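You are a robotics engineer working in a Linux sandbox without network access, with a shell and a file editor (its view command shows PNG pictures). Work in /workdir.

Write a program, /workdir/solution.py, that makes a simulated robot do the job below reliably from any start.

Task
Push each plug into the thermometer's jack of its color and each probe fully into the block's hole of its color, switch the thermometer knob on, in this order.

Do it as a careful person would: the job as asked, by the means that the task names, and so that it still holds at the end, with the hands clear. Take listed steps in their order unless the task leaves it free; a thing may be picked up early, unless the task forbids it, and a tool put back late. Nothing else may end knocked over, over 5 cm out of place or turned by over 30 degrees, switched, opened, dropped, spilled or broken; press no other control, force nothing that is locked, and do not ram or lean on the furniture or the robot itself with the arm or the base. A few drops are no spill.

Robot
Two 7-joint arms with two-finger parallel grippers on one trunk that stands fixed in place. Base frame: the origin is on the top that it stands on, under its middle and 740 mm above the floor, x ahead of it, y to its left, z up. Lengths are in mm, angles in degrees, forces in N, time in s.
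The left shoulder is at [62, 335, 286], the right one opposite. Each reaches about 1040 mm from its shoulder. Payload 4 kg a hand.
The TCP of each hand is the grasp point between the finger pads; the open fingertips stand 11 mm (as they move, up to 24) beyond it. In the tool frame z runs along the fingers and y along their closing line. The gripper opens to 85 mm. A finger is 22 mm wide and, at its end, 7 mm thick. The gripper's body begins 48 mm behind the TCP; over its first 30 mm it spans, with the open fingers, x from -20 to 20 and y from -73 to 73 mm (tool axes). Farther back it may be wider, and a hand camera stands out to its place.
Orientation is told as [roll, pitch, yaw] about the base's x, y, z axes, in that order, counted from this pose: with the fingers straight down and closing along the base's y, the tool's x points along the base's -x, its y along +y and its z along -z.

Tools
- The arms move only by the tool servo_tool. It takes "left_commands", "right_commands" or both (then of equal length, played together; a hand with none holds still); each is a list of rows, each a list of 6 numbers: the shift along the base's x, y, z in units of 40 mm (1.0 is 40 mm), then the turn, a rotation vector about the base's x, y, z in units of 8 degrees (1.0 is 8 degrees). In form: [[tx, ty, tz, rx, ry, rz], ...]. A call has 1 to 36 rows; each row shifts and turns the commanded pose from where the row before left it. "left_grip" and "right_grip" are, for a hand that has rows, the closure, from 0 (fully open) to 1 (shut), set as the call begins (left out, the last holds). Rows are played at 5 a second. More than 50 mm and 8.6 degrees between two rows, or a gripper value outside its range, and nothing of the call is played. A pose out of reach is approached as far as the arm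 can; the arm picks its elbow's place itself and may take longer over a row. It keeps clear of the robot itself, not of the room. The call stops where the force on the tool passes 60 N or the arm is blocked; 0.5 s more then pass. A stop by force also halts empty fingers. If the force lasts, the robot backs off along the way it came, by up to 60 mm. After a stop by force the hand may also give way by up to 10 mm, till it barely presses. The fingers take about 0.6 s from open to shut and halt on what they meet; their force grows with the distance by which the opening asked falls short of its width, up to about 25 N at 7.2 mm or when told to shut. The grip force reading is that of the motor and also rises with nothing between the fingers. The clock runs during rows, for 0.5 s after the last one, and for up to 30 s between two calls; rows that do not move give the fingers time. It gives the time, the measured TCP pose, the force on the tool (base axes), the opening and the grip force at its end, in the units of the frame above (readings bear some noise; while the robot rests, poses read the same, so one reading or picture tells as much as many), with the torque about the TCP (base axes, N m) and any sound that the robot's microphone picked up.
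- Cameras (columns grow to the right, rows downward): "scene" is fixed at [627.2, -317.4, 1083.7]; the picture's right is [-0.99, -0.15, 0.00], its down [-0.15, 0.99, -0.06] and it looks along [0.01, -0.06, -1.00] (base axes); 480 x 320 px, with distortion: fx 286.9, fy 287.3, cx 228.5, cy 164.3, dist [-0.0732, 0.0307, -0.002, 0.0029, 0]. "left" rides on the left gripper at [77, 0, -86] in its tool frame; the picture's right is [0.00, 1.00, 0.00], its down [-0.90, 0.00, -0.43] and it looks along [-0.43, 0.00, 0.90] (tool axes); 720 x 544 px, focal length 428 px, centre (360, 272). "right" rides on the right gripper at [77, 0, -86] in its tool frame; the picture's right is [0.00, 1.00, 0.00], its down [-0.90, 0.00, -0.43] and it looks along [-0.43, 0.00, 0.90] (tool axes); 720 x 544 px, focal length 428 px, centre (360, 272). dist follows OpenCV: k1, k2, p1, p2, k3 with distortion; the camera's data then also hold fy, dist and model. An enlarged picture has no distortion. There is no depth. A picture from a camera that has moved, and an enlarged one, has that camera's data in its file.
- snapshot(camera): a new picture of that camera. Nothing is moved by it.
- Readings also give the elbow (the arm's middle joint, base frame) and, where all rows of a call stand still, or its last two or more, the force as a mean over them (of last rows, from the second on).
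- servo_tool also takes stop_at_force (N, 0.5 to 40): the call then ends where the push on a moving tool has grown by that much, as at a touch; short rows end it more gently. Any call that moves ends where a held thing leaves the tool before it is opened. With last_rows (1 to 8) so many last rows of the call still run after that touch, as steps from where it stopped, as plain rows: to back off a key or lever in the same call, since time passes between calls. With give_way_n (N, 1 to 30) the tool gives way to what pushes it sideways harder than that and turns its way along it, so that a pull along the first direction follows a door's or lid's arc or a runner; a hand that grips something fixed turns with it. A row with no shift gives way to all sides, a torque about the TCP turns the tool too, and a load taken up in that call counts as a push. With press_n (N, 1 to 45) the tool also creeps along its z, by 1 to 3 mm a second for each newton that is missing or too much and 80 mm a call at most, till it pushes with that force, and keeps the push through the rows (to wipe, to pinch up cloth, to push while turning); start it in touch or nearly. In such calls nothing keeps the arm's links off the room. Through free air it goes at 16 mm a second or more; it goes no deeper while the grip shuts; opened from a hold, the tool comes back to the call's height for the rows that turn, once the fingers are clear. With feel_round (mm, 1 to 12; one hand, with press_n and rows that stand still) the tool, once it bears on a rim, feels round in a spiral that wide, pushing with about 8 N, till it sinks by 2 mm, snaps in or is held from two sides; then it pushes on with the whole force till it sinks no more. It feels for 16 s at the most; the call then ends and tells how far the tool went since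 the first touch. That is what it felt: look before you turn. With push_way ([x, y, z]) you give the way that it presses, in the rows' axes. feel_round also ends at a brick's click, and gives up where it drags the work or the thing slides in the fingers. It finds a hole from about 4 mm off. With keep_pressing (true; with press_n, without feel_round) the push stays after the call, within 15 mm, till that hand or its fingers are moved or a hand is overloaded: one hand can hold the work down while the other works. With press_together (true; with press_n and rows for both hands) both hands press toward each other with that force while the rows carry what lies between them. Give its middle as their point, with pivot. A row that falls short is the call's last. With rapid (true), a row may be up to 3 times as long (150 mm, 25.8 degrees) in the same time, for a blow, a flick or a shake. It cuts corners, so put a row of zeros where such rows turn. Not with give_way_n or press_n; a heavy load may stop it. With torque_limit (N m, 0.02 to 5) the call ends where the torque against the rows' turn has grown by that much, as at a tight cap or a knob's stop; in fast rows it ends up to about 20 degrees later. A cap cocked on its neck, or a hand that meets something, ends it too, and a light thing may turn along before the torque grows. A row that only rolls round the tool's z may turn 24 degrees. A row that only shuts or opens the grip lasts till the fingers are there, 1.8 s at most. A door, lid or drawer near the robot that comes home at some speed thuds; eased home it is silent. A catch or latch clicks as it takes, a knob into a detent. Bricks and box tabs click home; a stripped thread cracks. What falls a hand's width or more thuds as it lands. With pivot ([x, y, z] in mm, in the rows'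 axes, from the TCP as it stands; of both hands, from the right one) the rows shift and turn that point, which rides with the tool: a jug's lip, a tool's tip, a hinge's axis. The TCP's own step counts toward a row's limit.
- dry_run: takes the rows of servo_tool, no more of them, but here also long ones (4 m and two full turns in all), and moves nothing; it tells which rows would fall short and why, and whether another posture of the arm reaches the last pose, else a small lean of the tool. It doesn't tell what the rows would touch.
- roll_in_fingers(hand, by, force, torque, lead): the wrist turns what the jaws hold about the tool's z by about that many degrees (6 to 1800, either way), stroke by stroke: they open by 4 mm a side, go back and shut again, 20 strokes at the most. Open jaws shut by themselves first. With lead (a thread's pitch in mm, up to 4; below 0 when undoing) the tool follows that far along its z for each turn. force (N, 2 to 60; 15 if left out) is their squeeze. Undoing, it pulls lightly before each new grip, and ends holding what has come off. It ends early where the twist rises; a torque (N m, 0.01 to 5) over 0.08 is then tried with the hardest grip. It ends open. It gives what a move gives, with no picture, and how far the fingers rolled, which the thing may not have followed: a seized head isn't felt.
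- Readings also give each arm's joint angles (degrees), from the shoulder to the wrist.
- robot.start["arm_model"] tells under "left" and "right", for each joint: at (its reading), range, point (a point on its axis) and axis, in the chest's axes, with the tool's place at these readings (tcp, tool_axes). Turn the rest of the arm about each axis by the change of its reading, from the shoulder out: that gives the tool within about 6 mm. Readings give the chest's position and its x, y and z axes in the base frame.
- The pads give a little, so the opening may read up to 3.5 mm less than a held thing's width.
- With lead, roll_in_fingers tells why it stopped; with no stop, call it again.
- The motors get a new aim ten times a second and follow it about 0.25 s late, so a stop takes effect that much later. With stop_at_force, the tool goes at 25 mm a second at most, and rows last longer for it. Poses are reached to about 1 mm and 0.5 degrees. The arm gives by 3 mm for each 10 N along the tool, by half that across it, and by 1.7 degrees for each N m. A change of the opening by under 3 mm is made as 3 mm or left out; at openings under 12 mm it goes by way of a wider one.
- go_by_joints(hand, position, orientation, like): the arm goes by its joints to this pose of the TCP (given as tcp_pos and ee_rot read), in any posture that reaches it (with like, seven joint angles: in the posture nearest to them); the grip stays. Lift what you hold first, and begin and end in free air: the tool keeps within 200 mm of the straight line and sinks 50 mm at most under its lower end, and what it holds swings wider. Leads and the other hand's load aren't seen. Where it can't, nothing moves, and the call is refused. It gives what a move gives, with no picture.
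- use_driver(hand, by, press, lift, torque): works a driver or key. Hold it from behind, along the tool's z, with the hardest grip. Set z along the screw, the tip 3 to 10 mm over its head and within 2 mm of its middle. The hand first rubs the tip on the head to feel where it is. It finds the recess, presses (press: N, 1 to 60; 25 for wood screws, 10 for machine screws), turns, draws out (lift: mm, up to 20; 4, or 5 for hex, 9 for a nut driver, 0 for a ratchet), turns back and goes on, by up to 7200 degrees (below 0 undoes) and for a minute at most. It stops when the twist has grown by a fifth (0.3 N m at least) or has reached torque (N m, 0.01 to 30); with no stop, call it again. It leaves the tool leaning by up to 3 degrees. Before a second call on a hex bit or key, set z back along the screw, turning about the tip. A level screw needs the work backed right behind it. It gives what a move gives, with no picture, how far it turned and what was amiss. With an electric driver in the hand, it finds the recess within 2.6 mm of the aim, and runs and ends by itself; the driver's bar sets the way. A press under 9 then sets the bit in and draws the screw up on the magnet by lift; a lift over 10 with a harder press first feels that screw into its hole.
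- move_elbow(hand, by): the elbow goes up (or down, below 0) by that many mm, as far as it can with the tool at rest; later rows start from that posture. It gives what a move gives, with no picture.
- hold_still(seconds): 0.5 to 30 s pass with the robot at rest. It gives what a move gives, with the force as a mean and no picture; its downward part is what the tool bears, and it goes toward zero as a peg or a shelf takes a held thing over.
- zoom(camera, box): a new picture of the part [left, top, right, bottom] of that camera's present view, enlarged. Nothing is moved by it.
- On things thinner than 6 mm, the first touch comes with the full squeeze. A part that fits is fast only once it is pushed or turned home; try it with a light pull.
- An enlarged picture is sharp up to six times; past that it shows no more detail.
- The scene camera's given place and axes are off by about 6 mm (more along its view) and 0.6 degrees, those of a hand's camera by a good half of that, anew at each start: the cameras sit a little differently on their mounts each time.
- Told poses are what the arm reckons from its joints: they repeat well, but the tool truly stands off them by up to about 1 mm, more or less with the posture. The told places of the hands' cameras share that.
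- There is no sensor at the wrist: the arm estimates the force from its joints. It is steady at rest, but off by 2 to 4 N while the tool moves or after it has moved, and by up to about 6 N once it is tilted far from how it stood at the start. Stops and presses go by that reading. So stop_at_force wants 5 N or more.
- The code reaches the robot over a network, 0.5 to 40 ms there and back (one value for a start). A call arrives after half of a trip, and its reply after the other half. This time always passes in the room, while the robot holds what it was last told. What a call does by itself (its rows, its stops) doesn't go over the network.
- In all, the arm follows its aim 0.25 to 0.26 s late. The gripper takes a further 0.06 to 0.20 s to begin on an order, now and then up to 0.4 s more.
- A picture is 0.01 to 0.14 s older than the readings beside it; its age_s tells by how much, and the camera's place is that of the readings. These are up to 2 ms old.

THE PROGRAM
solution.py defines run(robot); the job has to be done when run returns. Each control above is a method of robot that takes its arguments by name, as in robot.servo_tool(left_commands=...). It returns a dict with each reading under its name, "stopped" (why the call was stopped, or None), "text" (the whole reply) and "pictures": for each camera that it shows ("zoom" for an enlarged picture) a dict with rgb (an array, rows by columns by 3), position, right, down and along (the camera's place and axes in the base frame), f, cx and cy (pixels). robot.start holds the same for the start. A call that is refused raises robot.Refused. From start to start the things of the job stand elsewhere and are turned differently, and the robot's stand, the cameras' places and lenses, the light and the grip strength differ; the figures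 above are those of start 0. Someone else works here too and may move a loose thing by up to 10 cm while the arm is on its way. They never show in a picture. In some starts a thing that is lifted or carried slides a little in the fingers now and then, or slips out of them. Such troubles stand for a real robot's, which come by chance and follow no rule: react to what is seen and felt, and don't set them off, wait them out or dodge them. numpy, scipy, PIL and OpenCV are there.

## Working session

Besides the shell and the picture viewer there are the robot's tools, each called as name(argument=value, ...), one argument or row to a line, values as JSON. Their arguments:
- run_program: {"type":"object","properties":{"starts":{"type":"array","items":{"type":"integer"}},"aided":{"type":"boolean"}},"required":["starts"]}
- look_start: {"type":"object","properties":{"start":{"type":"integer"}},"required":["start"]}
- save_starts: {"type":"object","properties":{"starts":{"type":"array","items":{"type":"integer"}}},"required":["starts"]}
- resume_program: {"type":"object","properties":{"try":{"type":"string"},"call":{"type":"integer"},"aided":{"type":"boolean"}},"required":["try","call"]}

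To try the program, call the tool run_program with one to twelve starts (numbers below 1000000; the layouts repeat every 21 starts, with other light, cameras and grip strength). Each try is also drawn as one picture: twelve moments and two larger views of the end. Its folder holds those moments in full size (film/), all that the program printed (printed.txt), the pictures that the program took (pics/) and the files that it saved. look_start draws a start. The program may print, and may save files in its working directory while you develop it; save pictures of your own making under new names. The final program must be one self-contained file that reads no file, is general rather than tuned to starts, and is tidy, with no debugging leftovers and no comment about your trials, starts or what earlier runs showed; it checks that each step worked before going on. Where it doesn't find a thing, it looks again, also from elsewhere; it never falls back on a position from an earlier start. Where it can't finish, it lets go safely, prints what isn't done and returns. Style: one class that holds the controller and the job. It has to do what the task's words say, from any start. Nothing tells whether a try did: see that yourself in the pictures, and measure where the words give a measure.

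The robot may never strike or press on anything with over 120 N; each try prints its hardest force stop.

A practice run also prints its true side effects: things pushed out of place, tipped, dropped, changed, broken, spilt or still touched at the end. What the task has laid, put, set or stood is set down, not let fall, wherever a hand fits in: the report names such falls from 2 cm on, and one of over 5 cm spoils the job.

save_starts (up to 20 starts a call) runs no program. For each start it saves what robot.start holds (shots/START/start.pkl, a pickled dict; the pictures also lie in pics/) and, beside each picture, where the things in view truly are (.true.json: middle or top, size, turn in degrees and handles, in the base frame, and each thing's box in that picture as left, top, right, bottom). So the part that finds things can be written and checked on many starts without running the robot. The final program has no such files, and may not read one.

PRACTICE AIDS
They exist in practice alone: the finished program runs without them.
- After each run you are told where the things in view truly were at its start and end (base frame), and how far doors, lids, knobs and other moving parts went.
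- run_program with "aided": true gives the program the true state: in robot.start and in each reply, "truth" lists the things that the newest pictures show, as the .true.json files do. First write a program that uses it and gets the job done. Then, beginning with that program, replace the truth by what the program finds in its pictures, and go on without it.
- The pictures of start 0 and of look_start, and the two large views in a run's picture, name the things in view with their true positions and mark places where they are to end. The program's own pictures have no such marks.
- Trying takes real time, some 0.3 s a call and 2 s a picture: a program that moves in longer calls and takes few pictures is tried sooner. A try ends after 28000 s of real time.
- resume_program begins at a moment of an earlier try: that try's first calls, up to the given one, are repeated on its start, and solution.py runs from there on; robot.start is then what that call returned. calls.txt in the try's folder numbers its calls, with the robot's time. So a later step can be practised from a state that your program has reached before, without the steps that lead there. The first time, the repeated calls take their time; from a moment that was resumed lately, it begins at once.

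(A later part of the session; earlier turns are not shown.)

```bash
cd /workdir && cat src/d_move.py
```

```text
    # ------------------------------------------------------------------ reach and clearance

    def posture(self, pose, spare=0.0):
        """Joint angles for a pose with the forearm unrolled; None near a limit or singularity."""
        tcp, axes = pose
        line = tcp - self.hand * axes[:, 2] - self.shoulder
        reach = np.linalg.norm(line)
        if not 300 < reach < self.upper + self.fore - 9 - spare:
            return None
        at_shoulder, at_wrist = (np.degrees(np.arccos((a * a + reach ** 2 - b * b) / (2 * a * reach)))
                                 for a, b in ((self.upper, self.fore), (self.fore, self.upper)))
        bend = self.angle_between(line, axes[:, 2]) - at_wrist
        if not -40 < bend < 112 - spare / 2:
            return None
        hinge = self.unit(np.cross(line, axes[:, 2]))
        arm = self.turn(hinge, -at_shoulder) @ line / reach
        roll = np.degrees(np.arctan2(axes[:, 0] @ hinge, -axes[:, 1] @ hinge))
        if abs(roll) > 160 - spare or arm[2] < -0.2:
            return None
        swing = self.bearing(arm)
        twist = np.degrees(np.arctan2(hinge @ np.cross(self.heading(swing + 90), arm),
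                                      hinge @ self.heading(swing + 90)))
        return np.array([swing, self.angle_between(arm, UP), twist, at_shoulder + at_wrist, 0, bend, roll])

    def strain(self, pose):
        """A cost for poses close to the shoulder, or with the wrist straight or rolled far."""
        joints = self.posture(pose)
        return 1.5 * max(0, joints[3] - 108) + 0.5 * max(0, 10 - joints[5]) + max(0, -100 - joints[6])

    def hand_balls(self, opening):
        """Balls (x, y, z, radius in the tool frame) that cover the fingers, and the rest."""
        tip, half = self.finger_reach(opening), opening / 2
        fingers = [(x, side * (half + 3.5), tip - z, 4.5)
                   for x, side, z in product((-7, 0, 7), (-1, 1), (4, 12, 20, 28))]
        body = [(0, side * y, z, radius) for side in (-1, 1) for y, z, radius in (
            (half + 9, tip - 32, 12), (half + 17, tip - 54, 14), (half / 2 + 38, -55, 15),
            (52, -74, 17), (24, -68, 21), (0, -68, 21))]
        body += [(x, y, z, 6) for x, y, z in product((75, 93), (-9, 9), (-106, -84))]
        body += [(58, y, -148, 26) for y in (-26, 0, 26)]
        body += [(-42, y, z, 15) for y, z in product((-10, 10), (-97, -120))]
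        body += [(0, 0, -z, 46) for z in range(125, 330, 40)]
        return np.array(fingers, float), np.array(body, float)

    def rod_distance(self, points, part, tail=10.0):
        """How far points are from the surface of a part and of a straight `tail` of its cord."""
        size = self.PARTS[part.kind]
        offset = points - part.centre
        along = offset @ part.axis
        return np.min([np.linalg.norm(offset - np.clip(along, low, high)[:, None] * part.axis, axis=1) - radius
                       for low, high, radius in ((3 - size.half, size.half, size.radius),
                                                 (-size.half - size.pin, size.half + tail, 2.2))], 0)

    def clearance(self, pose, balls, table=True):
        """The least gap between balls on the tool and the table, wall, racks and seated parts."""
        points = pose[0] + balls[:, :3] @ pose[1].T
        gaps = [points[:, 2] if table else np.full(len(points), np.inf)]
        if self.table:
            inward = (points - self.table.front) @ self.table.inward
            gaps.append(self.TABLE_DEPTH - inward)
            # Nothing is known of the room beside the table, so the arm does not stretch out there.
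            gaps.append(np.maximum(inward + 110, 850 - np.linalg.norm((points - self.shoulder)[:, :2], axis=1)))
        boxes = [(self.on_rack(rack, 0, (rack.back - rack.front) / 2), rack.yaw, self.RACK_HALF,
                  (rack.back + rack.front) / 2, rack.top) for rack in self.racks.values()]
        if "plug" in self.racks:
            meter = self.racks["plug"]
            boxes.append((self.on_rack(meter, *self.KNOB_PLACE), meter.yaw, 8, 15, self.KNOB_TOP))
        for centre, yaw, length, width, top in boxes:
            local = np.abs((points - centre) @ self.turn(UP, yaw)) - (length, width, 0)
            local[:, 2] = points[:, 2] - top
            gaps.append(np.linalg.norm(np.maximum(local, 0), axis=1) + np.minimum(local.max(1), 0))
        gaps += [self.rod_distance(points, self.seated_part(*name)) for name in self.seated]
        return float((np.min(gaps, 0) - balls[:, 3]).min())

    @staticmethod
    def between(start, end, about, step, turn=7.5):
        """Poses from after `start` up to `end` that carry the tool's point `about` straight."""
        first, last = (tcp + axes @ about for tcp, axes in (start, end))
        spin = Rotation.from_matrix(end[1] @ start[1].T).as_rotvec(degrees=True)
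        length = np.linalg.norm(last - first) + np.radians(np.linalg.norm(spin)) * np.linalg.norm(about)
        count = int(max(1, np.ceil(length / step), np.ceil(np.linalg.norm(spin) / turn)))
        shares = np.arange(1, count + 1) / count
        turned = Rotation.from_rotvec(np.outer(shares, spin), degrees=True).as_matrix() @ start[1]
        return [(first + share * (last - first) - axes @ about, axes) for share, axes in zip(shares, turned)]

    def drawn_in(self, poses, about, centre, limit):
        """The poses, shifted level so that the tool's point `about` strays no farther from
        `centre` than `limit`, or than it is in the first or last of them."""
        offsets = [tcp + axes @ about - centre for tcp, axes in poses]
        limit = max(limit, np.linalg.norm(offsets[0]), np.linalg.norm(offsets[-1]))
        excess = [np.linalg.norm(offset[:2]) - np.sqrt(max(limit ** 2 - offset[2] ** 2, 0)) for offset in offsets]
        return [(tcp - max(over, 0) * self.unit(offset * (1, 1, 0)), axes)
                for (tcp, axes), offset, over in zip(poses, offsets, excess)]

    def raised(self, pose, level, draw, ease):
        """A pose lifted to `level`, drawn toward the shoulder and eased toward an unbent wrist."""
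        tcp, axes = pose
        lift, outward = max(level - tcp[2], 0), self.unit((tcp - self.shoulder) * (1, 1, 0))
        easy = self.unit(outward / 2 - UP)
        tilt = self.turn(self.unit(np.cross(axes[:, 2], easy)),
                         ease * min(lift / 80, 1) * self.angle_between(axes[:, 2], easy))
        return tcp + lift * UP - outward * min(draw, lift / 2), tilt @ axes

    def route(self, goal, height):
        """Poses that lead to the goal at `height` or as much above it as needed; None if none."""
        start, balls = (self.tcp, self.axes), np.vstack(self.hand_balls(self.opening))
        if self.held:
            size = self.PARTS[self.held.kind]
            rod = self.held.centre + np.outer(np.linspace(2 - size.half - size.pin, size.half, 9), self.held.axis)
            balls = np.vstack([balls, np.c_[rod, np.full(9, 3.0)]])
        margin = min(8.0, self.clearance(start, balls) - 1.5, self.clearance(goal, balls) - 1.5)
        middle = (start[0] + goal[0]) / 2
        outward = self.unit((middle - self.shoulder) * (1, 1, 0))
        upright = (self.shoulder * (1, 1, 0) + outward * min(540, (middle - self.shoulder) @ outward)
                   + middle[2] * UP, self.leaning(outward, UP, 0))
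        for ease, via, rise, draw in product((0, 0.4, 0.8), ([], [upright]), (0, 30, 70, 120, 180), (0, 60)):
            level = max(height, min(start[0][2], goal[0][2])) + rise
            stops = [start] + [self.raised(pose, level, draw, ease) for pose in [start] + via + [goal]] + [goal]
            poses = [start] + [pose for a, b in zip(stops, stops[1:]) if a[0] is not b[0]
                               for pose in self.between(a, b, np.zeros(3), 22 if self.held else 36)]
            poses = self.drawn_in(poses, -self.hand * UP, self.shoulder, self.upper + self.fore - 25)
            if self.held and (self.held.colour, "plug") in self.seated:
                poses = self.drawn_in(poses, self.held.centre + 30 * self.held.axis,
                                      self.socket(self.racks["plug"], self.held.colour) + 40 * UP, self.SLACK_REACH)
            poses = [pose for a, b in zip(poses, poses[1:]) for pose in self.between(a, b, np.zeros(3), 45, 8)]
            joints = [self.posture(pose) for pose in poses]
            wound = np.sum(self.wrap(np.diff([self.bearing(axes[:, 1]) for _, axes in poses])))
            if (all(q is not None for q in joints[6:] + joints[-1:]) and not (self.held and abs(wound) > 240)
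                    and np.all(np.abs(np.diff([q[6] for q in joints if q is not None])) < 60)
                    and all(self.clearance(pose, balls) >= margin for pose in poses)):
                return poses
        return None

    # ------------------------------------------------------------------ motion

    def read(self, reply):
        self.opening, self.joints = reply["right_grip_width"], reply["right_joint angles"]
        self.force, self.hinges = np.array(reply["right_force"], float), self.joint_axes(self.joints)
        axes = Rotation.from_euler("xyz", reply["right_ee_rot"], degrees=True).as_matrix() @ self.DOWNWARD
        self.tcp, self.axes = self.corrected((np.array(reply["right_tcp_pos"]), axes), self.hinges, self.offsets)
        return reply

    def play(self, poses, rest=0, **options):
        """Leads the tool through poses, then rests for some rows. Returns the last reply."""
        rows, (tcp, axes) = [], (self.tcp, self.axes)
        for pose in self.between((tcp, axes), poses[0], np.zeros(3), 48, 8.3) + list(poses[1:]) if poses else ():
            spin = Rotation.from_matrix(pose[1] @ axes.T).as_rotvec(degrees=True)
            rows.append([*((pose[0] - tcp) / 40).tolist(), *(spin / 8).tolist()])
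            tcp, axes = pose
        rows += [[0.0] * 6] * rest
        for first in range(0, len(rows), 36):
            reply = self.read(self.robot.servo_tool(right_commands=rows[first:first + 36], **options))
            self.snapped |= "snap" in reply["text"]
            if reply["stopped"]:
                break
        return reply

    def move(self, pose, step=20.0, about=(0.0, 0.0, 0.0), **options):
        return self.play(self.between((self.tcp, self.axes), pose, np.array(about), step), **options)

    def shift(self, offset, step=20.0, **options):
        return self.move((self.tcp + offset, self.axes), step, **options)

    def settle(self, pose, about):
        """Moves to a pose and trims what the arm misses sideways at the tool's point `about`."""
        self.move(pose, about=about, rest=1)
        for _ in range(2):
            miss = (pose[0] + pose[1] @ about - self.tcp - self.axes @ about) * (1, 1, 0)
            if np.linalg.norm(miss) < 0.8:
                break
            self.shift(miss, rest=1)

    def open_to(self, width):
        return self.play([], rest=3, right_grip=float(np.clip(1 - width / 85, 0, 1)))

    def withdraw(self, ways):
        """Takes the empty hand out from among cords by the first of some ways, each a list of poses,
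        on which none hangs on it. Where a cord pulls, the hand goes back as it came."""
        limit = min(-self.TUG, self.force[2] + 1 - self.TUG)
        for way in ways:
            poses = [(self.tcp, self.axes)]
            for pose in way:
                poses += self.between(poses[-1], pose, self.PADS, 10)
            for done in range(1, len(poses), 4):
                self.play(poses[done:done + 4])
                if self.force[2] < limit and way is not ways[-1]:
                    self.play(poses[:done + 3][::-1])
                    break
            else:
                return

    def open_wide(self):
        """Opens the empty hand. Fingers that lie level among cords first dip and draw out lengthwise,
        so that a cord on them slides off; failing that, they slip out sideways first."""
        back, ways = -self.axes[:, 2] * (1, 1, 0), []
        for aside in (0, 60, -60, 0) if self.axes[2, 2] > -0.5 else ():
            tcp = self.tcp + aside * self.axes[:, 1]
            for lean in (55, 45, 35):
                axes = self.leaning(UP, self.unit(back), lean)
                poses = [(tcp + (self.axes - axes) @ self.PADS - draw * axes[:, 2], axes) for draw in (10, 90)]
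                if all(self.posture(pose, 6) is not None for pose in poses):
                    ways.append([(tcp, self.axes)] * bool(aside) + poses)
                    break
        self.withdraw(ways)
        self.open_to(85)

    def load(self):
        """How hard the hand bears down, against the reading before it last felt its way down."""
        return self.force[2] - self.unloaded[2]

    def press(self, force, poses=(), rest=6, **options):
        self.play(poses, rest, press_n=float(np.clip(force + self.unloaded[2], 1, 45)), push_way=[0, 0, -1], **options)

    def ease_off(self):
        """Takes back a press, which otherwise outlasts its call."""
        self.press(3)

    def lower(self, depth, early, step=3.0):
        """Lowers the hand till it touches something. True if it did.

        The force reading can jump as the arm sets off, so a touch in the first `early` mm
        only counts when it comes again.
        """
        top, self.unloaded = self.tcp[2], self.force
        for _ in range(3):
            touched = self.shift((top - depth - self.tcp[2]) * UP, step, stop_at_force=6)["stopped"]
            if not touched or top - self.tcp[2] > early:
                break
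        return bool(touched)

    def travel(self, goal, height=0.0):
        """Goes to a pose by a clear route."""
        for _ in range(5):
            poses = self.route(goal, height)
            if poses:
                before, stopped = self.force, self.play(poses, rest=1)["stopped"] or ""
                if np.linalg.norm(self.force) > np.linalg.norm(before) + 12 or "passed its limit" in stopped:
                    self.shift(30 * UP)
                    raise self.Setback("the hand has met something on its way")
                if not stopped and 2 < np.linalg.norm(self.tcp - goal[0]) < 12:
                    self.move(goal, rest=1)
                self.check_hold()
                if np.linalg.norm(self.tcp - goal[0]) < 5 and np.trace(self.axes.T @ goal[1]) > 2.997:
                    return
                # A tug of the cord reads as if the part had left the fingers.
                if "left the tool" in stopped:
                    continue
            elif self.held:
                break
            self.unwind(self.tcp * (1, 1, 0) + max(self.tcp[2], 190) * UP, self.axes)
        raise self.Setback("the hand does not get where it is sent")

    def unwind(self, tcp, axes):
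        """Lifts the hand and takes it to a pose, or near it, with the arm in its usual posture."""
        self.shift(max(0, 190 - self.tcp[2]) * UP)
        if abs(self.joints[2]) > 45:
            with suppress(self.robot.Refused):
                self.read(self.robot.move_elbow(hand="right", by=300))
        angles = Rotation.from_matrix(axes @ self.DOWNWARD).as_euler("xyz", degrees=True)
        for draw in (0, 60, 120):
            place = tcp + draw * self.unit((self.shoulder - tcp) * (1, 1, 0))
            joints = self.posture((place, axes))
            if joints is None:
                continue
            for like in (joints.tolist(), self.joints):
                with suppress(self.robot.Refused):
                    self.read(self.robot.go_by_joints(hand="right", position=place.tolist(),
                                                      orientation=angles.tolist(), like=like))
                    return

    def go_home(self):
        """Takes the empty hand high over the table's edge, and the arm into its usual posture."""
        outward = self.unit((self.racks["plug"].centre - self.shoulder) * (1, 1, 0))
        home = self.shoulder + 560 * outward + 40 * UP, self.leaning(UP, -outward, 48)
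        with suppress(self.Setback):
            self.travel(home, self.safe_height())
        if np.abs(self.posture(home) - self.joints).max() > 45:
            self.unwind(*home)

    def holding(self):
        return bool(self.held) and self.opening > 0.6 * self.held_width - 1.1

    def check_hold(self):
        if self.held and not self.holding():
            raise self.Setback("it slipped from the fingers")

    # ------------------------------------------------------------------ looking about

    def look(self):
        return self.view_of(self.robot.snapshot(camera="right")["pictures"]["right"])

    def look_closely(self, view, point):
        """An enlarged picture of a point of the tool frame, which an ordinary view helps to aim."""
        x, y = self.project(view, view.tool[0] + view.tool[1] @ point).round().astype(int).tolist()
        y = min(y, view.shade.shape[0] - 45)
        return self.view_of(self.robot.zoom(camera="right", box=[x - 60, y - 45, x + 60, y + 45])["pictures"]["zoom"])

    def safe_height(self):
        """How high the empty hand travels to pass over the cords of what is seated."""
        return max([120.0] + [self.RACKS[kind].top + 150 for _, kind in self.seated])

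    def look_at(self, target, distance, tilt=12.0, swing=0.0):
        """Takes a picture of a place from about that distance, tilt and swing round it."""
        _, lift, swivel, _, roll, bend, _ = self.joints
        if self.racks and (lift < -10 or abs(swivel) > 60 or abs(roll) > 90 or bend < 0):
            self.go_home()
        home = self.table.yaw - 90 if self.table else self.bearing(self.shoulder - target)
        balls = np.vstack(self.hand_balls(self.opening))
        choices = product((0, 40, 90, 160), (0, -12, 12, 24), (0, -25, 25, -50, 50, -75))
        for farther, steeper, aside in sorted(choices, key=lambda c: c[0] / 3 + abs(c[1]) + abs(c[2]) / 3):
            side, slant = self.heading(home + swing + aside), np.radians(tilt + steeper)
            axes = self.leaning(UP, side, 74.5 - tilt - steeper)
            camera = target + (distance + farther) * (UP * np.cos(slant) + side * np.sin(slant))
            pose = camera - axes @ self.CAMERA, axes
            if (self.posture(pose, 10) is not None and self.clearance(pose, balls) > 30
                    and self.route(pose, self.safe_height())):
                self.travel(pose, self.safe_height())
                return self.look()
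        raise self.Setback("no place to look from")

    def update_racks(self, view):
        """Measures anew the racks that the view shows, and returns their kinds."""
        seen = set()
        for kind, rack in self.racks.items():
            for half in (10, 130):
                found = self.find_rack(view, kind, rack.centre, half, rack)
                found = found and self.refine_rack(view, found)
                if found:
                    self.racks[kind] = found
                    seen.add(kind)
                    break
        return seen

    def survey(self):
        """Finds the thermometer, the block and the table, and calibrates the hand camera."""
        for direction in (5, -20, 30, 5):
            target = (self.shoulder + 520 * self.heading(direction)) * (1, 1, 0)
            view = self.look_at(target, 520, 10 if direction else 25)
            racks = {kind: self.find_rack(view, kind, target, 320) for kind in self.RACKS}
            table = all(racks.values()) and self.find_table(view, racks["plug"])
            if table:
                break
        else:
            raise self.Setback("the thermometer and the block are not to be seen")
        self.racks, self.table = racks, table
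        middle = sum(rack.centre for rack in racks.values()) / 2
        views = [view] + [self.look_at(middle, *stance)
                          for stance in ((300, 15, 0), (300, 8, 45), (280, 25, -60), (240, 42, 0))]
        for kind, rack in racks.items():
            found = filter(None, (self.find_rack(view, kind, rack.centre, 60) for view in views))
            self.racks[kind] = max(found, key=lambda seen: seen.faintest)
        mount, offsets, error = self.calibrate(views)
        if error > 0.6 or min(rack.faintest for rack in self.racks.values()) < 0.4:
            raise self.Setback("the pictures of the sockets do not agree")
        self.mount, self.offsets = mount, offsets
        for view in views:
            view.origin, view.axes = self.mounted(view, mount, offsets)
        self.play([], rest=1)
        self.update_racks(views[1])
        self.table = self.find_table(views[0], self.racks["plug"]) or self.table

    def note_parts(self, view, colours):
        """Remembers where the view shows loose parts, and returns the names of those."""
        found = {}
        for colour in colours:
            for part in reversed(self.find_parts(view, colour)):
                found[colour, part.kind] = part
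        self.loose.update(found)
        return set(found)

    def table_point(self, along, inward):
        """A point of the table, measured along it from the thermometer and in from its edge."""
        middle = (self.racks["plug"].centre - self.table.front) @ self.table.along
        return self.table.front + (middle + along) * self.table.along + inward * self.table.inward

    def sweep(self, wanted, looks=1):
        """Looks over the table, part by part, till all the wanted parts have been seen."""
        self.loose, self.overview = {}, []
        for along, inward, distance, tilt, swing in ((-90, 190, 460, 8, 0), (230, 180, 430, 15, -30),
                                                     (0, 230, 380, 0, 0), (-200, 200, 380, 15, 40),
                                                     (380, 220, 400, 20, -45), (0, 80, 380, 25, 0)):
            view = self.look_at(self.table_point(along, inward), distance, tilt, swing)
            self.update_racks(view)
            self.note_parts(view, self.COLOURS)
            self.overview.append(view)
            if set(wanted) <= set(self.loose) and len(self.overview) >= looks:
                break
```

```bash
cd /workdir && grep -n '"""\|#' src/c_see.py | cut -c1-170; grep -n 'truth\|open(\|pickle\|imwrite\|print(' solution.py; awk 'length>130' solution.py | wc -l
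```

```text
1:    # ------------------------------------------------------------------ pictures
4:        """A picture with its camera, a soft mask for each colour and the fingers' shadow."""
35:        """How far the fingertips stand beyond the TCP."""
39:        """The camera's place and axes, corrected for the joints and for how it sits on its mount."""
49:        """The image's values at a two-dimensional array of points in the room."""
54:        """A level square of points; columns run along `yaw` and rows to its left."""
63:    # ------------------------------------------------------------------ thermometer and block
66:        """Finds a row of five coloured discs at the height of this rack, or returns None."""
94:        """Rays (camera axes) to the middles of the discs whose rims show, and their places."""
123:        """The rack fitted to the rims of its discs, or None where too few of them show."""
135:        """Fits the camera's mount and the joints' offsets to views of the racks from several sides.
136:        Returns both, and how far the discs then are from agreeing."""
153:        """The table's front edge: the longest step from dark to bright before the thermometer."""
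167:    # ------------------------------------------------------------------ plugs and probes
170:        """How far each ray passes outside a part's coloured outline, or that of its pin."""
186:        """The pixels round a part that nothing hides: their rays and colour values."""
203:        """Fits shape(x), a part, to its colour in the views; x stays within about `spread` of 0.
208:        """
236:        """Refines a part's pose; its height and slope are `free` only with two views or more."""
248:        """A part fitted to several views: lying as given, or else raised and sloping."""
264:        """A lying probe set right by its grey needle, for when its body merges with its plug or cord.
265:        None if no needle shows."""
281:        """Whether points lie over a rack."""
292:        """The plugs and probes of a colour that lie loose in the view and fit within a limit,
293:        best fit first."""
329:        """The held part, in the room, fitted to two views with different things behind it.
333:        """
340:        # Between the pads the body mirrors the fingers, so colour that is missing counts little
341:        # unless something behind it shows there. The cord does not count at all.
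387:        """The middle of a socket's dark hole in its bright rim, or None where it does not show."""
401:        """How far a needle's point, seen against its disc, is off its expected place; None if unseen."""
416:        """About how far a part stands out of its socket, by its rear end; None if it is not there."""
433:        """To which side the held part's cord arches: 1 for the picture's right, -1 for its left."""
441:        """The colours of other leads that show between two distances from a hole."""
449:        """How many square mm one of some leads covers at most of a rectangle, given by its half sides."""
452:        # A cord's blurred edge can pass for another colour, so thin fringes are left out.
456:        """Whether one of some other leads reaches into the loop in which a loose lead lies."""
1877:                print(f"Setback in {step.__name__.replace('_', ' ')}", *np.ravel(subject), "-", trouble)
1999:            print(f"Giving up: {trouble}.")
2006:        print(f"Not done: {'; '.join(undone)}." if undone else "All plugs and probes are in, and the knob is on.")
0
```

run_program(
  starts=[262,263,264,265,266,267,268,269,270,271,272,273],
  aided=false,
)

```text
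start 262: the program ran to its end; ended at 3289 s after 1817 calls; force stops 0; side effects: th block tipped; picture: runs/059_start262/film.png
truly, at the start (base frame, mm): red lead middle [841.0, -501.0, 2.0]; red plug middle [776.0, -610.0, 6.0], turned -41.0 degrees; red probe middle [721.0, -607.0, 7.0], turned -41.0 degrees; yellow lead middle [821.0, -390.0, 2.0]; yellow plug middle [767.0, -504.0, 6.0], turned -35.0 degrees; yellow probe middle [712.0, -507.0, 7.0], turned -35.0 degrees; green lead middle [525.0, -117.0, 2.0]; green plug middle [454.0, -221.0, 6.0], turned -44.0 degrees; green probe middle [399.0, -216.0, 7.0], turned -44.0 degrees; blue lead middle [964.0, -551.0, 2.0]; blue plug middle [881.0, -648.0, 6.0], turned -50.0 degrees; blue probe middle [827.0, -636.0, 7.0], turned -50.0 degrees; purple lead middle [542.0, -191.0, 2.0]; purple plug middle [481.0, -302.0, 6.0], turned -38.0 degrees; purple probe middle [427.0, -303.0, 7.0], turned -38.0 degrees; thermometer knob middle [652.0, -444.0, 43.0], turned to 0.0 degrees (shut 0.0, open 90.0)
truly, at the end (base frame, mm): red lead middle [652.0, -405.0, 66.0]; red plug middle [585.0, -339.0, 46.0], turned 93.0 degrees; red probe middle [595.0, -415.0, 57.0], turned 163.0 degrees; yellow lead middle [637.0, -303.0, 59.0]; yellow plug middle [607.0, -374.0, 46.0], turned -80.0 degrees; yellow probe middle [703.0, -240.0, 7.0], turned -123.0 degrees; green lead middle [608.0, -337.0, 66.0]; green plug middle [630.0, -410.0, 46.0], turned -59.0 degrees; green probe middle [654.0, -343.0, 37.0], turned -53.0 degrees; blue lead middle [591.0, -485.0, 40.0]; blue plug middle [652.0, -445.0, 46.0], turned -64.0 degrees; blue probe middle [685.0, -372.0, 37.0], turned 131.0 degrees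; purple lead middle [658.0, -421.0, 36.0]; purple plug middle [675.0, -480.0, 46.0], turned -151.0 degrees; purple probe middle [715.0, -401.0, 37.0], turned -33.0 degrees; thermometer knob middle [628.0, -503.0, 43.0], turned to 0.0 degrees (shut 0.0, open 90.0)
truly, parts that move: thermometer knob turns from 0 (shut) to 90 (open) degrees: 0 at the start, 0 to 0 on the way, 0 at the end
Setback in install purple plug - it is not in its socket
Setback in install red plug - the fingers did not close on it alone
Setback in install red plug - the fingers did not close on it alone
Setback in install red plug - the fingers did not close on it alone
Setback in install yellow probe - the hand cannot come to its socket
Setback in install yellow probe - there is no free spot to lay it down
Setback in install red probe - the hand cannot come to its socket
Setback in install red probe - the hand cannot come to its socket
Setback in install yellow probe - the hand cannot come to its socket
Setback in install yellow probe - there is no way to grip it
Setback in install red probe - the hand cannot come to its socket
Setback in install red probe - the hand cannot come to its socket
Setback in install yellow probe - there is no way to grip it
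Setback in install yellow probe - there is no way to grip it
Setback in install red probe - the hand cannot come to its socket
Setback in install red probe - the hand cannot come to its socket
Giving up: not every probe could be seated.
Not done: the red probe is not fully in; the yellow probe is not fully in; the knob is not on.

start 263: the program ran to its end; ended at 1477 s after 894 calls; force stops 0; side effects: none; picture: runs/059_start263/film.png
truly, at the start (base frame, mm): red lead middle [898.0, -468.0, 2.0]; red plug middle [823.0, -570.0, 6.0], turned -46.0 degrees; red probe middle [768.0, -562.0, 7.0], turned -46.0 degrees; yellow lead middle [830.0, -417.0, 2.0]; yellow plug middle [755.0, -519.0, 6.0], turned -46.0 degrees; yellow probe middle [700.0, -512.0, 7.0], turned -46.0 degrees; green lead middle [464.0, -102.0, 2.0]; green plug middle [441.0, -227.0, 6.0], turned -20.0 degrees; green probe middle [388.0, -244.0, 7.0], turned -20.0 degrees; blue lead middle [937.0, -586.0, 2.0]; blue plug middle [861.0, -687.0, 6.0], turned -47.0 degrees; blue probe middle [806.0, -679.0, 7.0], turned -47.0 degrees; purple lead middle [610.0, -157.0, 2.0]; purple plug middle [535.0, -259.0, 6.0], turned -45.0 degrees; purple probe middle [481.0, -253.0, 7.0], turned -45.0 degrees; thermometer knob middle [644.0, -476.0, 43.0], turned to 0.0 degrees (shut 0.0, open 90.0)
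truly, at the end (base frame, mm): red lead middle [652.0, -294.0, 105.0]; red plug middle [564.0, -325.0, 46.0], turned -27.0 degrees; red probe middle [632.0, -238.0, 70.0], turned -118.0 degrees; yellow lead middle [649.0, -256.0, 90.0]; yellow plug middle [594.0, -355.0, 46.0], turned -106.0 degrees; yellow probe middle [663.0, -267.0, 70.0], turned -152.0 degrees; green lead middle [641.0, -311.0, 65.0]; green plug middle [624.0, -384.0, 46.0], turned -40.0 degrees; green probe middle [693.0, -295.0, 70.0], turned -9.0 degrees; blue lead middle [701.0, -410.0, 105.0]; blue plug middle [653.0, -414.0, 46.0], turned -55.0 degrees; blue probe middle [724.0, -324.0, 70.0], turned 57.0 degrees; purple lead middle [685.0, -345.0, 85.0]; purple plug middle [683.0, -444.0, 46.0], turned -38.0 degrees; purple probe middle [755.0, -353.0, 70.0], turned 11.0 degrees; thermometer knob middle [642.0, -476.0, 43.0], turned to 90.0 degrees (shut 0.0, open 90.0)
truly, parts that move: thermometer knob turns from 0 (shut) to 90 (open) degrees: 0 at the start, 0 to 90 on the way, 90 at the end
Setback in install purple probe - the fingers did not close on it alone
All plugs and probes are in, and the knob is on.

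start 264: the program ran to its end; ended at 1898 s after 1100 calls; force stops 0; side effects: none; picture: runs/059_start264/film.png
truly, at the start (base frame, mm): red lead middle [871.0, -473.0, 2.0]; red plug middle [806.0, -582.0, 6.0], turned -41.0 degrees; red probe middle [750.0, -579.0, 7.0], turned -41.0 degrees; yellow lead middle [812.0, -416.0, 2.0]; yellow plug middle [744.0, -523.0, 6.0], turned -41.0 degrees; yellow probe middle [690.0, -520.0, 7.0], turned -41.0 degrees; green lead middle [528.0, -69.0, 2.0]; green plug middle [464.0, -178.0, 6.0], turned -40.0 degrees; green probe middle [409.0, -176.0, 7.0], turned -40.0 degrees; blue lead middle [1015.0, -497.0, 2.0]; blue probe middle [904.0, -572.0, 7.0], turned -72.0 degrees; purple lead middle [566.0, -141.0, 2.0]; purple plug middle [507.0, -253.0, 6.0], turned -37.0 degrees; purple probe middle [453.0, -254.0, 7.0], turned -37.0 degrees; thermometer knob middle [649.0, -449.0, 43.0], turned to 0.0 degrees (shut 0.0, open 90.0); meat thermometer middle [620.0, -373.0, 17.0], turned -53.0 degrees
truly, at the end (base frame, mm): red lead middle [676.0, -289.0, 113.0]; red plug middle [594.0, -288.0, 46.0], turned -120.0 degrees; red probe middle [666.0, -242.0, 70.0], turned 55.0 degrees; yellow lead middle [721.0, -305.0, 104.0]; yellow plug middle [619.0, -323.0, 46.0], turned -55.0 degrees; yellow probe middle [698.0, -270.0, 70.0], turned -81.0 degrees; green lead middle [659.0, -306.0, 94.0]; green plug middle [643.0, -357.0, 46.0], turned -58.0 degrees; green probe middle [730.0, -297.0, 70.0], turned 114.0 degrees; blue lead middle [737.0, -296.0, 102.0]; blue plug middle [667.0, -391.0, 46.0], turned -69.0 degrees; blue probe middle [761.0, -325.0, 70.0], turned -20.0 degrees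; purple lead middle [714.0, -334.0, 95.0]; purple plug middle [692.0, -425.0, 46.0], turned -59.0 degrees; purple probe middle [793.0, -352.0, 70.0], turned -21.0 degrees; thermometer knob middle [646.0, -451.0, 43.0], turned to 90.0 degrees (shut 0.0, open 90.0)
truly, parts that move: thermometer knob turns from 0 (shut) to 90 (open) degrees: 0 at the start, 0 to 90 on the way, 90 at the end
All plugs and probes are in, and the knob is on.

start 265: the program ran to its end; ended at 1368 s after 809 calls; force stops 0; side effects: none; picture: runs/059_start265/film.png
truly, at the start (base frame, mm): red lead middle [908.0, -465.0, 2.0]; red plug middle [829.0, -564.0, 6.0], turned -48.0 degrees; red probe middle [775.0, -554.0, 7.0], turned -48.0 degrees; yellow lead middle [820.0, -379.0, 2.0]; yellow plug middle [768.0, -494.0, 6.0], turned -34.0 degrees; yellow probe middle [713.0, -499.0, 7.0], turned -34.0 degrees; green lead middle [580.0, -35.0, 1.0]; green plug middle [536.0, -136.0, 6.0], turned -19.0 degrees; green probe middle [484.0, -155.0, 7.0], turned -18.0 degrees; blue lead middle [950.0, -539.0, 2.0]; blue plug middle [873.0, -640.0, 6.0], turned -47.0 degrees; blue probe middle [819.0, -632.0, 7.0], turned -47.0 degrees; purple lead middle [576.0, -163.0, 2.0]; purple plug middle [512.0, -272.0, 6.0], turned -40.0 degrees; purple probe middle [457.0, -271.0, 7.0], turned -40.0 degrees; thermometer knob middle [654.0, -453.0, 43.0], turned to 0.0 degrees (shut 0.0, open 90.0)
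truly, at the end (base frame, mm): red lead middle [567.0, -243.0, 87.0]; red plug middle [574.0, -303.0, 46.0], turned -44.0 degrees; red probe middle [656.0, -224.0, 70.0], turned -162.0 degrees; yellow lead middle [736.0, -357.0, 72.0]; yellow plug middle [604.0, -332.0, 46.0], turned -56.0 degrees; yellow probe middle [690.0, -479.0, 7.0], turned 130.0 degrees; green lead middle [723.0, -331.0, 104.0]; green plug middle [634.0, -362.0, 46.0], turned 1.0 degrees; green probe middle [701.0, -294.0, 70.0], turned 18.0 degrees; blue lead middle [763.0, -389.0, 93.0]; blue plug middle [664.0, -391.0, 46.0], turned -55.0 degrees; blue probe middle [724.0, -330.0, 70.0], turned -64.0 degrees; purple lead middle [672.0, -353.0, 89.0]; purple plug middle [694.0, -421.0, 46.0], turned -34.0 degrees; purple probe middle [746.0, -365.0, 70.0], turned -13.0 degrees; thermometer knob middle [653.0, -454.0, 43.0], turned to 0.0 degrees (shut 0.0, open 90.0)
truly, parts that move: thermometer knob turns from 0 (shut) to 90 (open) degrees: 0 at the start, 0 to 0 on the way, 0 at the end
Setback in install yellow probe - there is no way to grip it
Setback in install yellow probe - there is no way to grip it
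Setback in install yellow probe - there is no way to grip it
Setback in install yellow probe - there is no way to grip it
Setback in install yellow probe - there is no way to grip it
Setback in install yellow probe - there is no way to grip it
Giving up: not every probe could be seated.
Not done: the yellow probe is not fully in; the knob is not on.

start 266: the program ran to its end; ended at 1257 s after 784 calls; force stops 0; side effects: none; picture: runs/059_start266/film.png
truly, at the start (base frame, mm): red lead middle [937.0, -425.0, 2.0]; red plug middle [874.0, -534.0, 6.0], turned -41.0 degrees; red probe middle [819.0, -531.0, 7.0], turned -41.0 degrees; yellow lead middle [816.0, -499.0, 2.0]; yellow plug middle [734.0, -599.0, 6.0], turned -69.0 degrees; yellow probe middle [686.0, -571.0, 7.0], turned -69.0 degrees; green lead middle [556.0, -89.0, 2.0]; green plug middle [482.0, -192.0, 6.0], turned -46.0 degrees; green probe middle [427.0, -184.0, 7.0], turned -46.0 degrees; blue lead middle [932.0, -526.0, 2.0]; blue plug middle [858.0, -628.0, 6.0], turned -46.0 degrees; blue probe middle [803.0, -621.0, 7.0], turned -46.0 degrees; purple lead middle [634.0, -128.0, 2.0]; purple plug middle [567.0, -236.0, 6.0], turned -45.0 degrees; purple probe middle [513.0, -230.0, 7.0], turned -45.0 degrees; thermometer knob middle [651.0, -460.0, 43.0], turned to 0.0 degrees (shut 0.0, open 90.0)
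truly, at the end (base frame, mm): red lead middle [681.0, -326.0, 120.0]; red plug middle [586.0, -302.0, 46.0], turned -51.0 degrees; red probe middle [662.0, -239.0, 70.0], turned -110.0 degrees; yellow lead middle [716.0, -332.0, 112.0]; yellow plug middle [613.0, -334.0, 46.0], turned -70.0 degrees; yellow probe middle [689.0, -272.0, 70.0], turned -115.0 degrees; green lead middle [712.0, -285.0, 86.0]; green plug middle [640.0, -367.0, 46.0], turned -46.0 degrees; green probe middle [715.0, -304.0, 70.0], turned -97.0 degrees; blue lead middle [745.0, -372.0, 117.0]; blue plug middle [666.0, -399.0, 46.0], turned 96.0 degrees; blue probe middle [742.0, -337.0, 70.0], turned 159.0 degrees; purple lead middle [707.0, -357.0, 101.0]; purple plug middle [693.0, -432.0, 46.0], turned -65.0 degrees; purple probe middle [769.0, -369.0, 70.0], turned -38.0 degrees; thermometer knob middle [649.0, -460.0, 43.0], turned to 90.0 degrees (shut 0.0, open 90.0)
truly, parts that move: thermometer knob turns from 0 (shut) to 90 (open) degrees: 0 at the start, 0 to 90 on the way, 90 at the end
All plugs and probes are in, and the knob is on.

start 267: the program ran to its end; ended at 1718 s after 1056 calls; force stops 0; side effects: none; picture: runs/059_start267/film.png
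truly, at the start (base frame, mm): red lead middle [933.0, -429.0, 3.0]; red plug middle [870.0, -540.0, 6.0], turned -39.0 degrees; red probe middle [816.0, -539.0, 7.0], turned -41.0 degrees; yellow lead middle [866.0, -421.0, 3.0]; yellow plug middle [782.0, -514.0, 6.0], turned -41.0 degrees; yellow probe middle [728.0, -503.0, 7.0], turned -53.0 degrees; green lead middle [467.0, -90.0, 2.0]; green plug middle [444.0, -215.0, 6.0], turned -20.0 degrees; green probe middle [392.0, -232.0, 7.0], turned -20.0 degrees; blue lead middle [969.0, -522.0, 2.0]; blue plug middle [918.0, -638.0, 6.0], turned -34.0 degrees; blue probe middle [863.0, -642.0, 7.0], turned -34.0 degrees; purple lead middle [581.0, -147.0, 2.0]; purple plug middle [522.0, -259.0, 6.0], turned -37.0 degrees; purple probe middle [467.0, -260.0, 7.0], turned -37.0 degrees; thermometer knob middle [658.0, -453.0, 43.0], turned to 0.0 degrees (shut 0.0, open 90.0)
truly, at the end (base frame, mm): red lead middle [665.0, -332.0, 122.0]; red plug middle [561.0, -314.0, 46.0], turned -48.0 degrees; red probe middle [657.0, -248.0, 70.0], turned -17.0 degrees; yellow lead middle [657.0, -298.0, 114.0]; yellow plug middle [594.0, -340.0, 46.0], turned -67.0 degrees; yellow probe middle [685.0, -280.0, 70.0], turned 120.0 degrees; green lead middle [636.0, -301.0, 85.0]; green plug middle [627.0, -366.0, 46.0], turned -32.0 degrees; green probe middle [713.0, -311.0, 70.0], turned -75.0 degrees; blue lead middle [761.0, -356.0, 93.0]; blue plug middle [660.0, -392.0, 46.0], turned -69.0 degrees; blue probe middle [741.0, -343.0, 70.0], turned 157.0 degrees; purple lead middle [693.0, -366.0, 91.0]; purple plug middle [693.0, -418.0, 46.0], turned -32.0 degrees; purple probe middle [768.0, -374.0, 70.0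], turned 33.0 degrees; thermometer knob middle [656.0, -455.0, 43.0], turned to 90.0 degrees (shut 0.0, open 90.0)
truly, parts that move: thermometer knob turns from 0 (shut) to 90 (open) degrees: 0 at the start, 0 to 90 on the way, 90 at the end
Setback in install blue probe - it does not go into its socket
All plugs and probes are in, and the knob is on.

start 268: the program ran to its end; ended at 1446 s after 888 calls; force stops 0; side effects: none; picture: runs/059_start268/film.png
truly, at the start (base frame, mm): red lead middle [964.0, -443.0, 4.0]; red plug middle [877.0, -521.0, 7.0], turned -42.0 degrees; red probe middle [822.0, -516.0, 7.0], turned -42.0 degrees; yellow lead middle [838.0, -503.0, 3.0]; yellow plug middle [743.0, -587.0, 6.0], turned -58.0 degrees; yellow probe middle [692.0, -569.0, 7.0], turned -58.0 degrees; green lead middle [488.0, -107.0, 2.0]; green plug middle [435.0, -222.0, 6.0], turned -34.0 degrees; green probe middle [380.0, -226.0, 7.0], turned -34.0 degrees; blue lead middle [891.0, -475.0, 3.0]; blue plug middle [885.0, -601.0, 6.0], turned -15.0 degrees; blue probe middle [835.0, -625.0, 7.0], turned -13.0 degrees; purple lead middle [556.0, -210.0, 2.0]; purple plug middle [480.0, -311.0, 6.0], turned -47.0 degrees; purple probe middle [425.0, -303.0, 7.0], turned -47.0 degrees; thermometer knob middle [667.0, -441.0, 43.0], turned to 0.0 degrees (shut 0.0, open 90.0)
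truly, at the end (base frame, mm): red lead middle [658.0, -317.0, 104.0]; red plug middle [589.0, -288.0, 46.0], turned -49.0 degrees; red probe middle [634.0, -221.0, 70.0], turned -9.0 degrees; yellow lead middle [645.0, -297.0, 85.0]; yellow plug middle [619.0, -318.0, 46.0], turned -53.0 degrees; yellow probe middle [667.0, -246.0, 70.0], turned 167.0 degrees; green lead middle [647.0, -272.0, 91.0]; green plug middle [648.0, -348.0, 46.0], turned -44.0 degrees; green probe middle [701.0, -271.0, 70.0], turned 117.0 degrees; blue lead middle [756.0, -305.0, 93.0]; blue plug middle [677.0, -378.0, 46.0], turned -75.0 degrees; blue probe middle [734.0, -297.0, 70.0], turned -115.0 degrees; purple lead middle [701.0, -323.0, 95.0]; purple plug middle [706.0, -409.0, 46.0], turned -74.0 degrees; purple probe middle [768.0, -322.0, 70.0], turned -2.0 degrees; thermometer knob middle [665.0, -441.0, 43.0], turned to 90.0 degrees (shut 0.0, open 90.0)
truly, parts that move: thermometer knob turns from 0 (shut) to 90 (open) degrees: 0 at the start, 0 to 90 on the way, 90 at the end
All plugs and probes are in, and the knob is on.

start 269: the program ran to its end; ended at 1438 s after 873 calls; force stops 0; side effects: none; picture: runs/059_start269/film.png
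truly, at the start (base frame, mm): red lead middle [913.0, -429.0, 2.0]; red plug middle [853.0, -541.0, 6.0], turned -38.0 degrees; red probe middle [797.0, -540.0, 7.0], turned -38.0 degrees; yellow lead middle [823.0, -376.0, 2.0]; yellow plug middle [773.0, -493.0, 6.0], turned -33.0 degrees; yellow probe middle [718.0, -498.0, 7.0], turned -33.0 degrees; green lead middle [592.0, -64.0, 2.0]; green plug middle [519.0, -162.0, 6.0], turned -60.0 degrees; green probe middle [469.0, -142.0, 7.0], turned -60.0 degrees; blue lead middle [939.0, -499.0, 2.0]; blue plug middle [907.0, -621.0, 6.0], turned -24.0 degrees; blue probe middle [853.0, -634.0, 7.0], turned -24.0 degrees; purple lead middle [535.0, -186.0, 3.0]; purple plug middle [469.0, -285.0, 6.0], turned -30.0 degrees; purple probe middle [415.0, -293.0, 7.0], turned -30.0 degrees; thermometer knob middle [663.0, -443.0, 43.0], turned to 0.0 degrees (shut 0.0, open 90.0)
truly, at the end (base frame, mm): red lead middle [580.0, -227.0, 79.0]; red plug middle [602.0, -285.0, 46.0], turned -48.0 degrees; red probe middle [659.0, -214.0, 70.0], turned 174.0 degrees; yellow lead middle [669.0, -307.0, 101.0]; yellow plug middle [628.0, -317.0, 46.0], turned -71.0 degrees; yellow probe middle [686.0, -246.0, 70.0], turned 87.0 degrees; green lead middle [660.0, -283.0, 90.0]; green plug middle [655.0, -350.0, 46.0], turned -61.0 degrees; green probe middle [713.0, -278.0, 70.0], turned -33.0 degrees; blue lead middle [767.0, -323.0, 86.0]; blue plug middle [681.0, -382.0, 46.0], turned -67.0 degrees; blue probe middle [739.0, -311.0, 70.0], turned -111.0 degrees; purple lead middle [695.0, -355.0, 83.0]; purple plug middle [708.0, -415.0, 46.0], turned 82.0 degrees; purple probe middle [766.0, -343.0, 70.0],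 turned -75.0 degrees; thermometer knob middle [664.0, -443.0, 43.0], turned to 90.0 degrees (shut 0.0, open 90.0)
truly, parts that move: thermometer knob turns from 0 (shut) to 90 (open) degrees: 0 at the start, 0 to 90 on the way, 90 at the end
All plugs and probes are in, and the knob is on.

start 270: the program ran to its end; ended at 1673 s after 978 calls; force stops 0; side effects: none; picture: runs/059_start270/film.png
truly, at the start (base frame, mm): red lead middle [877.0, -465.0, 2.0]; red plug middle [808.0, -572.0, 6.0], turned -43.0 degrees; red probe middle [753.0, -567.0, 7.0], turned -43.0 degrees; yellow lead middle [813.0, -426.0, 2.0]; yellow plug middle [739.0, -529.0, 6.0], turned -45.0 degrees; yellow probe middle [685.0, -523.0, 7.0], turned -45.0 degrees; green lead middle [583.0, -51.0, 2.0]; green plug middle [516.0, -145.0, 6.0], turned -42.0 degrees; green probe middle [461.0, -141.0, 7.0], turned -42.0 degrees; blue lead middle [953.0, -488.0, 2.0]; blue plug middle [925.0, -612.0, 6.0], turned -23.0 degrees; blue probe middle [872.0, -626.0, 7.0], turned -23.0 degrees; purple lead middle [553.0, -203.0, 2.0]; purple plug middle [461.0, -292.0, 6.0], turned -62.0 degrees; purple probe middle [411.0, -271.0, 7.0], turned -62.0 degrees; thermometer knob middle [629.0, -479.0, 43.0], turned to 0.0 degrees (shut 0.0, open 90.0)
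truly, at the end (base frame, mm): red lead middle [620.0, -230.0, 68.0]; red plug middle [563.0, -324.0, 46.0], turned -138.0 degrees; red probe middle [641.0, -235.0, 70.0], turned 43.0 degrees; yellow lead middle [675.0, -328.0, 113.0]; yellow plug middle [590.0, -356.0, 46.0], turned -107.0 degrees; yellow probe middle [666.0, -268.0, 70.0], turned 167.0 degrees; green lead middle [658.0, -325.0, 87.0]; green plug middle [618.0, -389.0, 46.0], turned -58.0 degrees; green probe middle [691.0, -302.0, 70.0], turned -33.0 degrees; blue lead middle [733.0, -351.0, 96.0]; blue plug middle [645.0, -421.0, 46.0], turned -62.0 degrees; blue probe middle [717.0, -335.0, 70.0], turned -149.0 degrees; purple lead middle [677.0, -363.0, 87.0]; purple plug middle [672.0, -453.0, 46.0], turned -57.0 degrees; purple probe middle [742.0, -369.0, 70.0], turned -31.0 degrees; thermometer knob middle [628.0, -482.0, 43.0], turned to 90.0 degrees (shut 0.0, open 90.0)
truly, parts that move: thermometer knob turns from 0 (shut) to 90 (open) degrees: 0 at the start, 0 to 90 on the way, 90 at the end
All plugs and probes are in, and the knob is on.

start 271: the program ran to its end; ended at 2624 s after 1578 calls; force stops 0; side effects: none; picture: runs/059_start271/film.png
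truly, at the start (base frame, mm): red lead middle [884.0, -483.0, 2.0]; red plug middle [814.0, -588.0, 6.0], turned -46.0 degrees; red probe middle [758.0, -581.0, 7.0], turned -46.0 degrees; yellow lead middle [797.0, -418.0, 2.0]; yellow plug middle [750.0, -530.0, 6.0], turned -21.0 degrees; yellow probe middle [699.0, -547.0, 7.0], turned -21.0 degrees; green lead middle [593.0, -69.0, 3.0]; green plug middle [522.0, -155.0, 6.0], turned -26.0 degrees; green probe middle [464.0, -160.0, 7.0], turned -32.0 degrees; blue lead middle [921.0, -533.0, 2.0]; blue plug middle [865.0, -646.0, 6.0], turned -36.0 degrees; blue probe middle [810.0, -649.0, 7.0], turned -36.0 degrees; purple lead middle [548.0, -132.0, 2.0]; purple plug middle [510.0, -253.0, 6.0], turned -27.0 degrees; purple probe middle [456.0, -263.0, 7.0], turned -27.0 degrees; thermometer knob middle [636.0, -467.0, 43.0], turned to 0.0 degrees (shut 0.0, open 90.0)
truly, at the end (base frame, mm): red lead middle [615.0, -292.0, 77.0]; red plug middle [575.0, -282.0, 46.0], turned -136.0 degrees; red probe middle [644.0, -253.0, 70.0], turned 91.0 degrees; yellow lead middle [626.0, -308.0, 81.0]; yellow plug middle [601.0, -315.0, 46.0], turned -116.0 degrees; yellow probe middle [676.0, -281.0, 70.0], turned 43.0 degrees; green lead middle [668.0, -309.0, 93.0]; green plug middle [627.0, -348.0, 46.0], turned -39.0 degrees; green probe middle [707.0, -309.0, 70.0], turned 75.0 degrees; blue lead middle [737.0, -369.0, 117.0]; blue plug middle [653.0, -381.0, 46.0], turned 67.0 degrees; blue probe middle [738.0, -337.0, 70.0], turned -118.0 degrees; purple lead middle [684.0, -366.0, 68.0]; purple plug middle [679.0, -414.0, 46.0], turned 151.0 degrees; purple probe middle [769.0, -366.0, 70.0],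 turned -81.0 degrees; thermometer knob middle [635.0, -441.0, 43.0], turned to 90.0 degrees (shut 0.0, open 90.0)
truly, parts that move: thermometer knob turns from 0 (shut) to 90 (open) degrees: 0 at the start, 0 to 90 on the way, 90 at the end
Setback in install purple plug - it is not in its socket
Setback in install blue plug - its tip does not meet the socket
Setback in install blue plug - the fingers did not close on it alone
Setback in install yellow probe - its tip does not meet the socket
All plugs and probes are in, and the knob is on.

start 272: the program ran to its end; ended at 1950 s after 1098 calls; force stops 0; side effects: none; picture: runs/059_start272/film.png
truly, at the start (base frame, mm): red lead middle [874.0, -494.0, 2.0]; red plug middle [797.0, -593.0, 6.0], turned -48.0 degrees; red probe middle [742.0, -584.0, 7.0], turned -48.0 degrees; yellow lead middle [840.0, -342.0, 2.0]; yellow plug middle [814.0, -466.0, 6.0], turned -21.0 degrees; yellow probe middle [762.0, -482.0, 7.0], turned -21.0 degrees; green lead middle [494.0, -97.0, 2.0]; green plug middle [440.0, -211.0, 6.0], turned -35.0 degrees; green probe middle [385.0, -215.0, 7.0], turned -35.0 degrees; blue lead middle [941.0, -606.0, 2.0]; blue plug middle [850.0, -693.0, 6.0], turned -56.0 degrees; blue probe middle [797.0, -676.0, 7.0], turned -56.0 degrees; purple lead middle [555.0, -149.0, 2.0]; purple plug middle [511.0, -268.0, 6.0], turned -30.0 degrees; purple probe middle [457.0, -276.0, 7.0], turned -30.0 degrees; thermometer knob middle [658.0, -456.0, 43.0], turned to 0.0 degrees (shut 0.0, open 90.0)
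truly, at the end (base frame, mm): red lead middle [562.0, -233.0, 87.0]; red plug middle [566.0, -298.0, 46.0], turned -63.0 degrees; red probe middle [648.0, -232.0, 70.0], turned -165.0 degrees; yellow lead middle [590.0, -278.0, 86.0]; yellow plug middle [596.0, -327.0, 46.0], turned -71.0 degrees; yellow probe middle [675.0, -265.0, 70.0], turned -154.0 degrees; green lead middle [642.0, -279.0, 88.0]; green plug middle [626.0, -356.0, 46.0], turned -48.0 degrees; green probe middle [702.0, -297.0, 70.0], turned 142.0 degrees; blue lead middle [738.0, -315.0, 81.0]; blue plug middle [657.0, -385.0, 46.0], turned -58.0 degrees; blue probe middle [729.0, -329.0, 70.0], turned -92.0 degrees; purple lead middle [673.0, -363.0, 86.0]; purple plug middle [687.0, -414.0, 46.0], turned -39.0 degrees; purple probe middle [755.0, -362.0, 70.0], turned 47.0 degrees; thermometer knob middle [647.0, -447.0, 43.0], turned to 90.0 degrees (shut 0.0, open 90.0)
truly, parts that move: thermometer knob turns from 0 (shut) to 90 (open) degrees: 0 at the start, 0 to 90 on the way, 90 at the end
All plugs and probes are in, and the knob is on.

start 273: the program ran to its end; ended at 1243 s after 777 calls; force stops 0; side effects: none; picture: runs/059_start273/film.png
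truly, at the start (base frame, mm): red lead middle [872.0, -500.0, 2.0]; red plug middle [793.0, -599.0, 6.0], turned -49.0 degrees; red probe middle [738.0, -589.0, 7.0], turned -49.0 degrees; yellow lead middle [828.0, -430.0, 2.0]; yellow plug middle [749.0, -528.0, 6.0], turned -48.0 degrees; yellow probe middle [695.0, -518.0, 7.0], turned -48.0 degrees; green lead middle [477.0, -141.0, 2.0]; green plug middle [405.0, -246.0, 6.0], turned -44.0 degrees; green probe middle [351.0, -240.0, 7.0], turned -44.0 degrees; blue lead middle [939.0, -522.0, 2.0]; blue plug middle [893.0, -640.0, 6.0], turned -31.0 degrees; blue probe middle [838.0, -647.0, 7.0], turned -31.0 degrees; purple lead middle [573.0, -188.0, 2.0]; purple plug middle [492.0, -285.0, 6.0], turned -49.0 degrees; purple probe middle [438.0, -275.0, 7.0], turned -49.0 degrees; thermometer knob middle [666.0, -441.0, 43.0], turned to 0.0 degrees (shut 0.0, open 90.0)
truly, at the end (base frame, mm): red lead middle [680.0, -318.0, 104.0]; red plug middle [591.0, -287.0, 46.0], turned -63.0 degrees; red probe middle [675.0, -234.0, 70.0], turned -167.0 degrees; yellow lead middle [657.0, -301.0, 101.0]; yellow plug middle [620.0, -317.0, 46.0], turned -71.0 degrees; yellow probe middle [701.0, -267.0, 70.0], turned -89.0 degrees; green lead middle [694.0, -262.0, 90.0]; green plug middle [649.0, -348.0, 46.0], turned -45.0 degrees; green probe middle [727.0, -301.0, 70.0], turned 4.0 degrees; blue lead middle [766.0, -365.0, 134.0]; blue plug middle [678.0, -379.0, 46.0], turned -58.0 degrees; blue probe middle [752.0, -334.0, 70.0], turned -59.0 degrees; purple lead middle [699.0, -336.0, 99.0]; purple plug middle [706.0, -409.0, 46.0], turned -50.0 degrees; purple probe middle [778.0, -367.0, 70.0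], turned -113.0 degrees; thermometer knob middle [664.0, -440.0, 43.0], turned to 90.0 degrees (shut 0.0, open 90.0)
truly, parts that move: thermometer knob turns from 0 (shut) to 90 (open) degrees: 0 at the start, 0 to 90 on the way, 90 at the end
All plugs and probes are in, and the knob is on.
```

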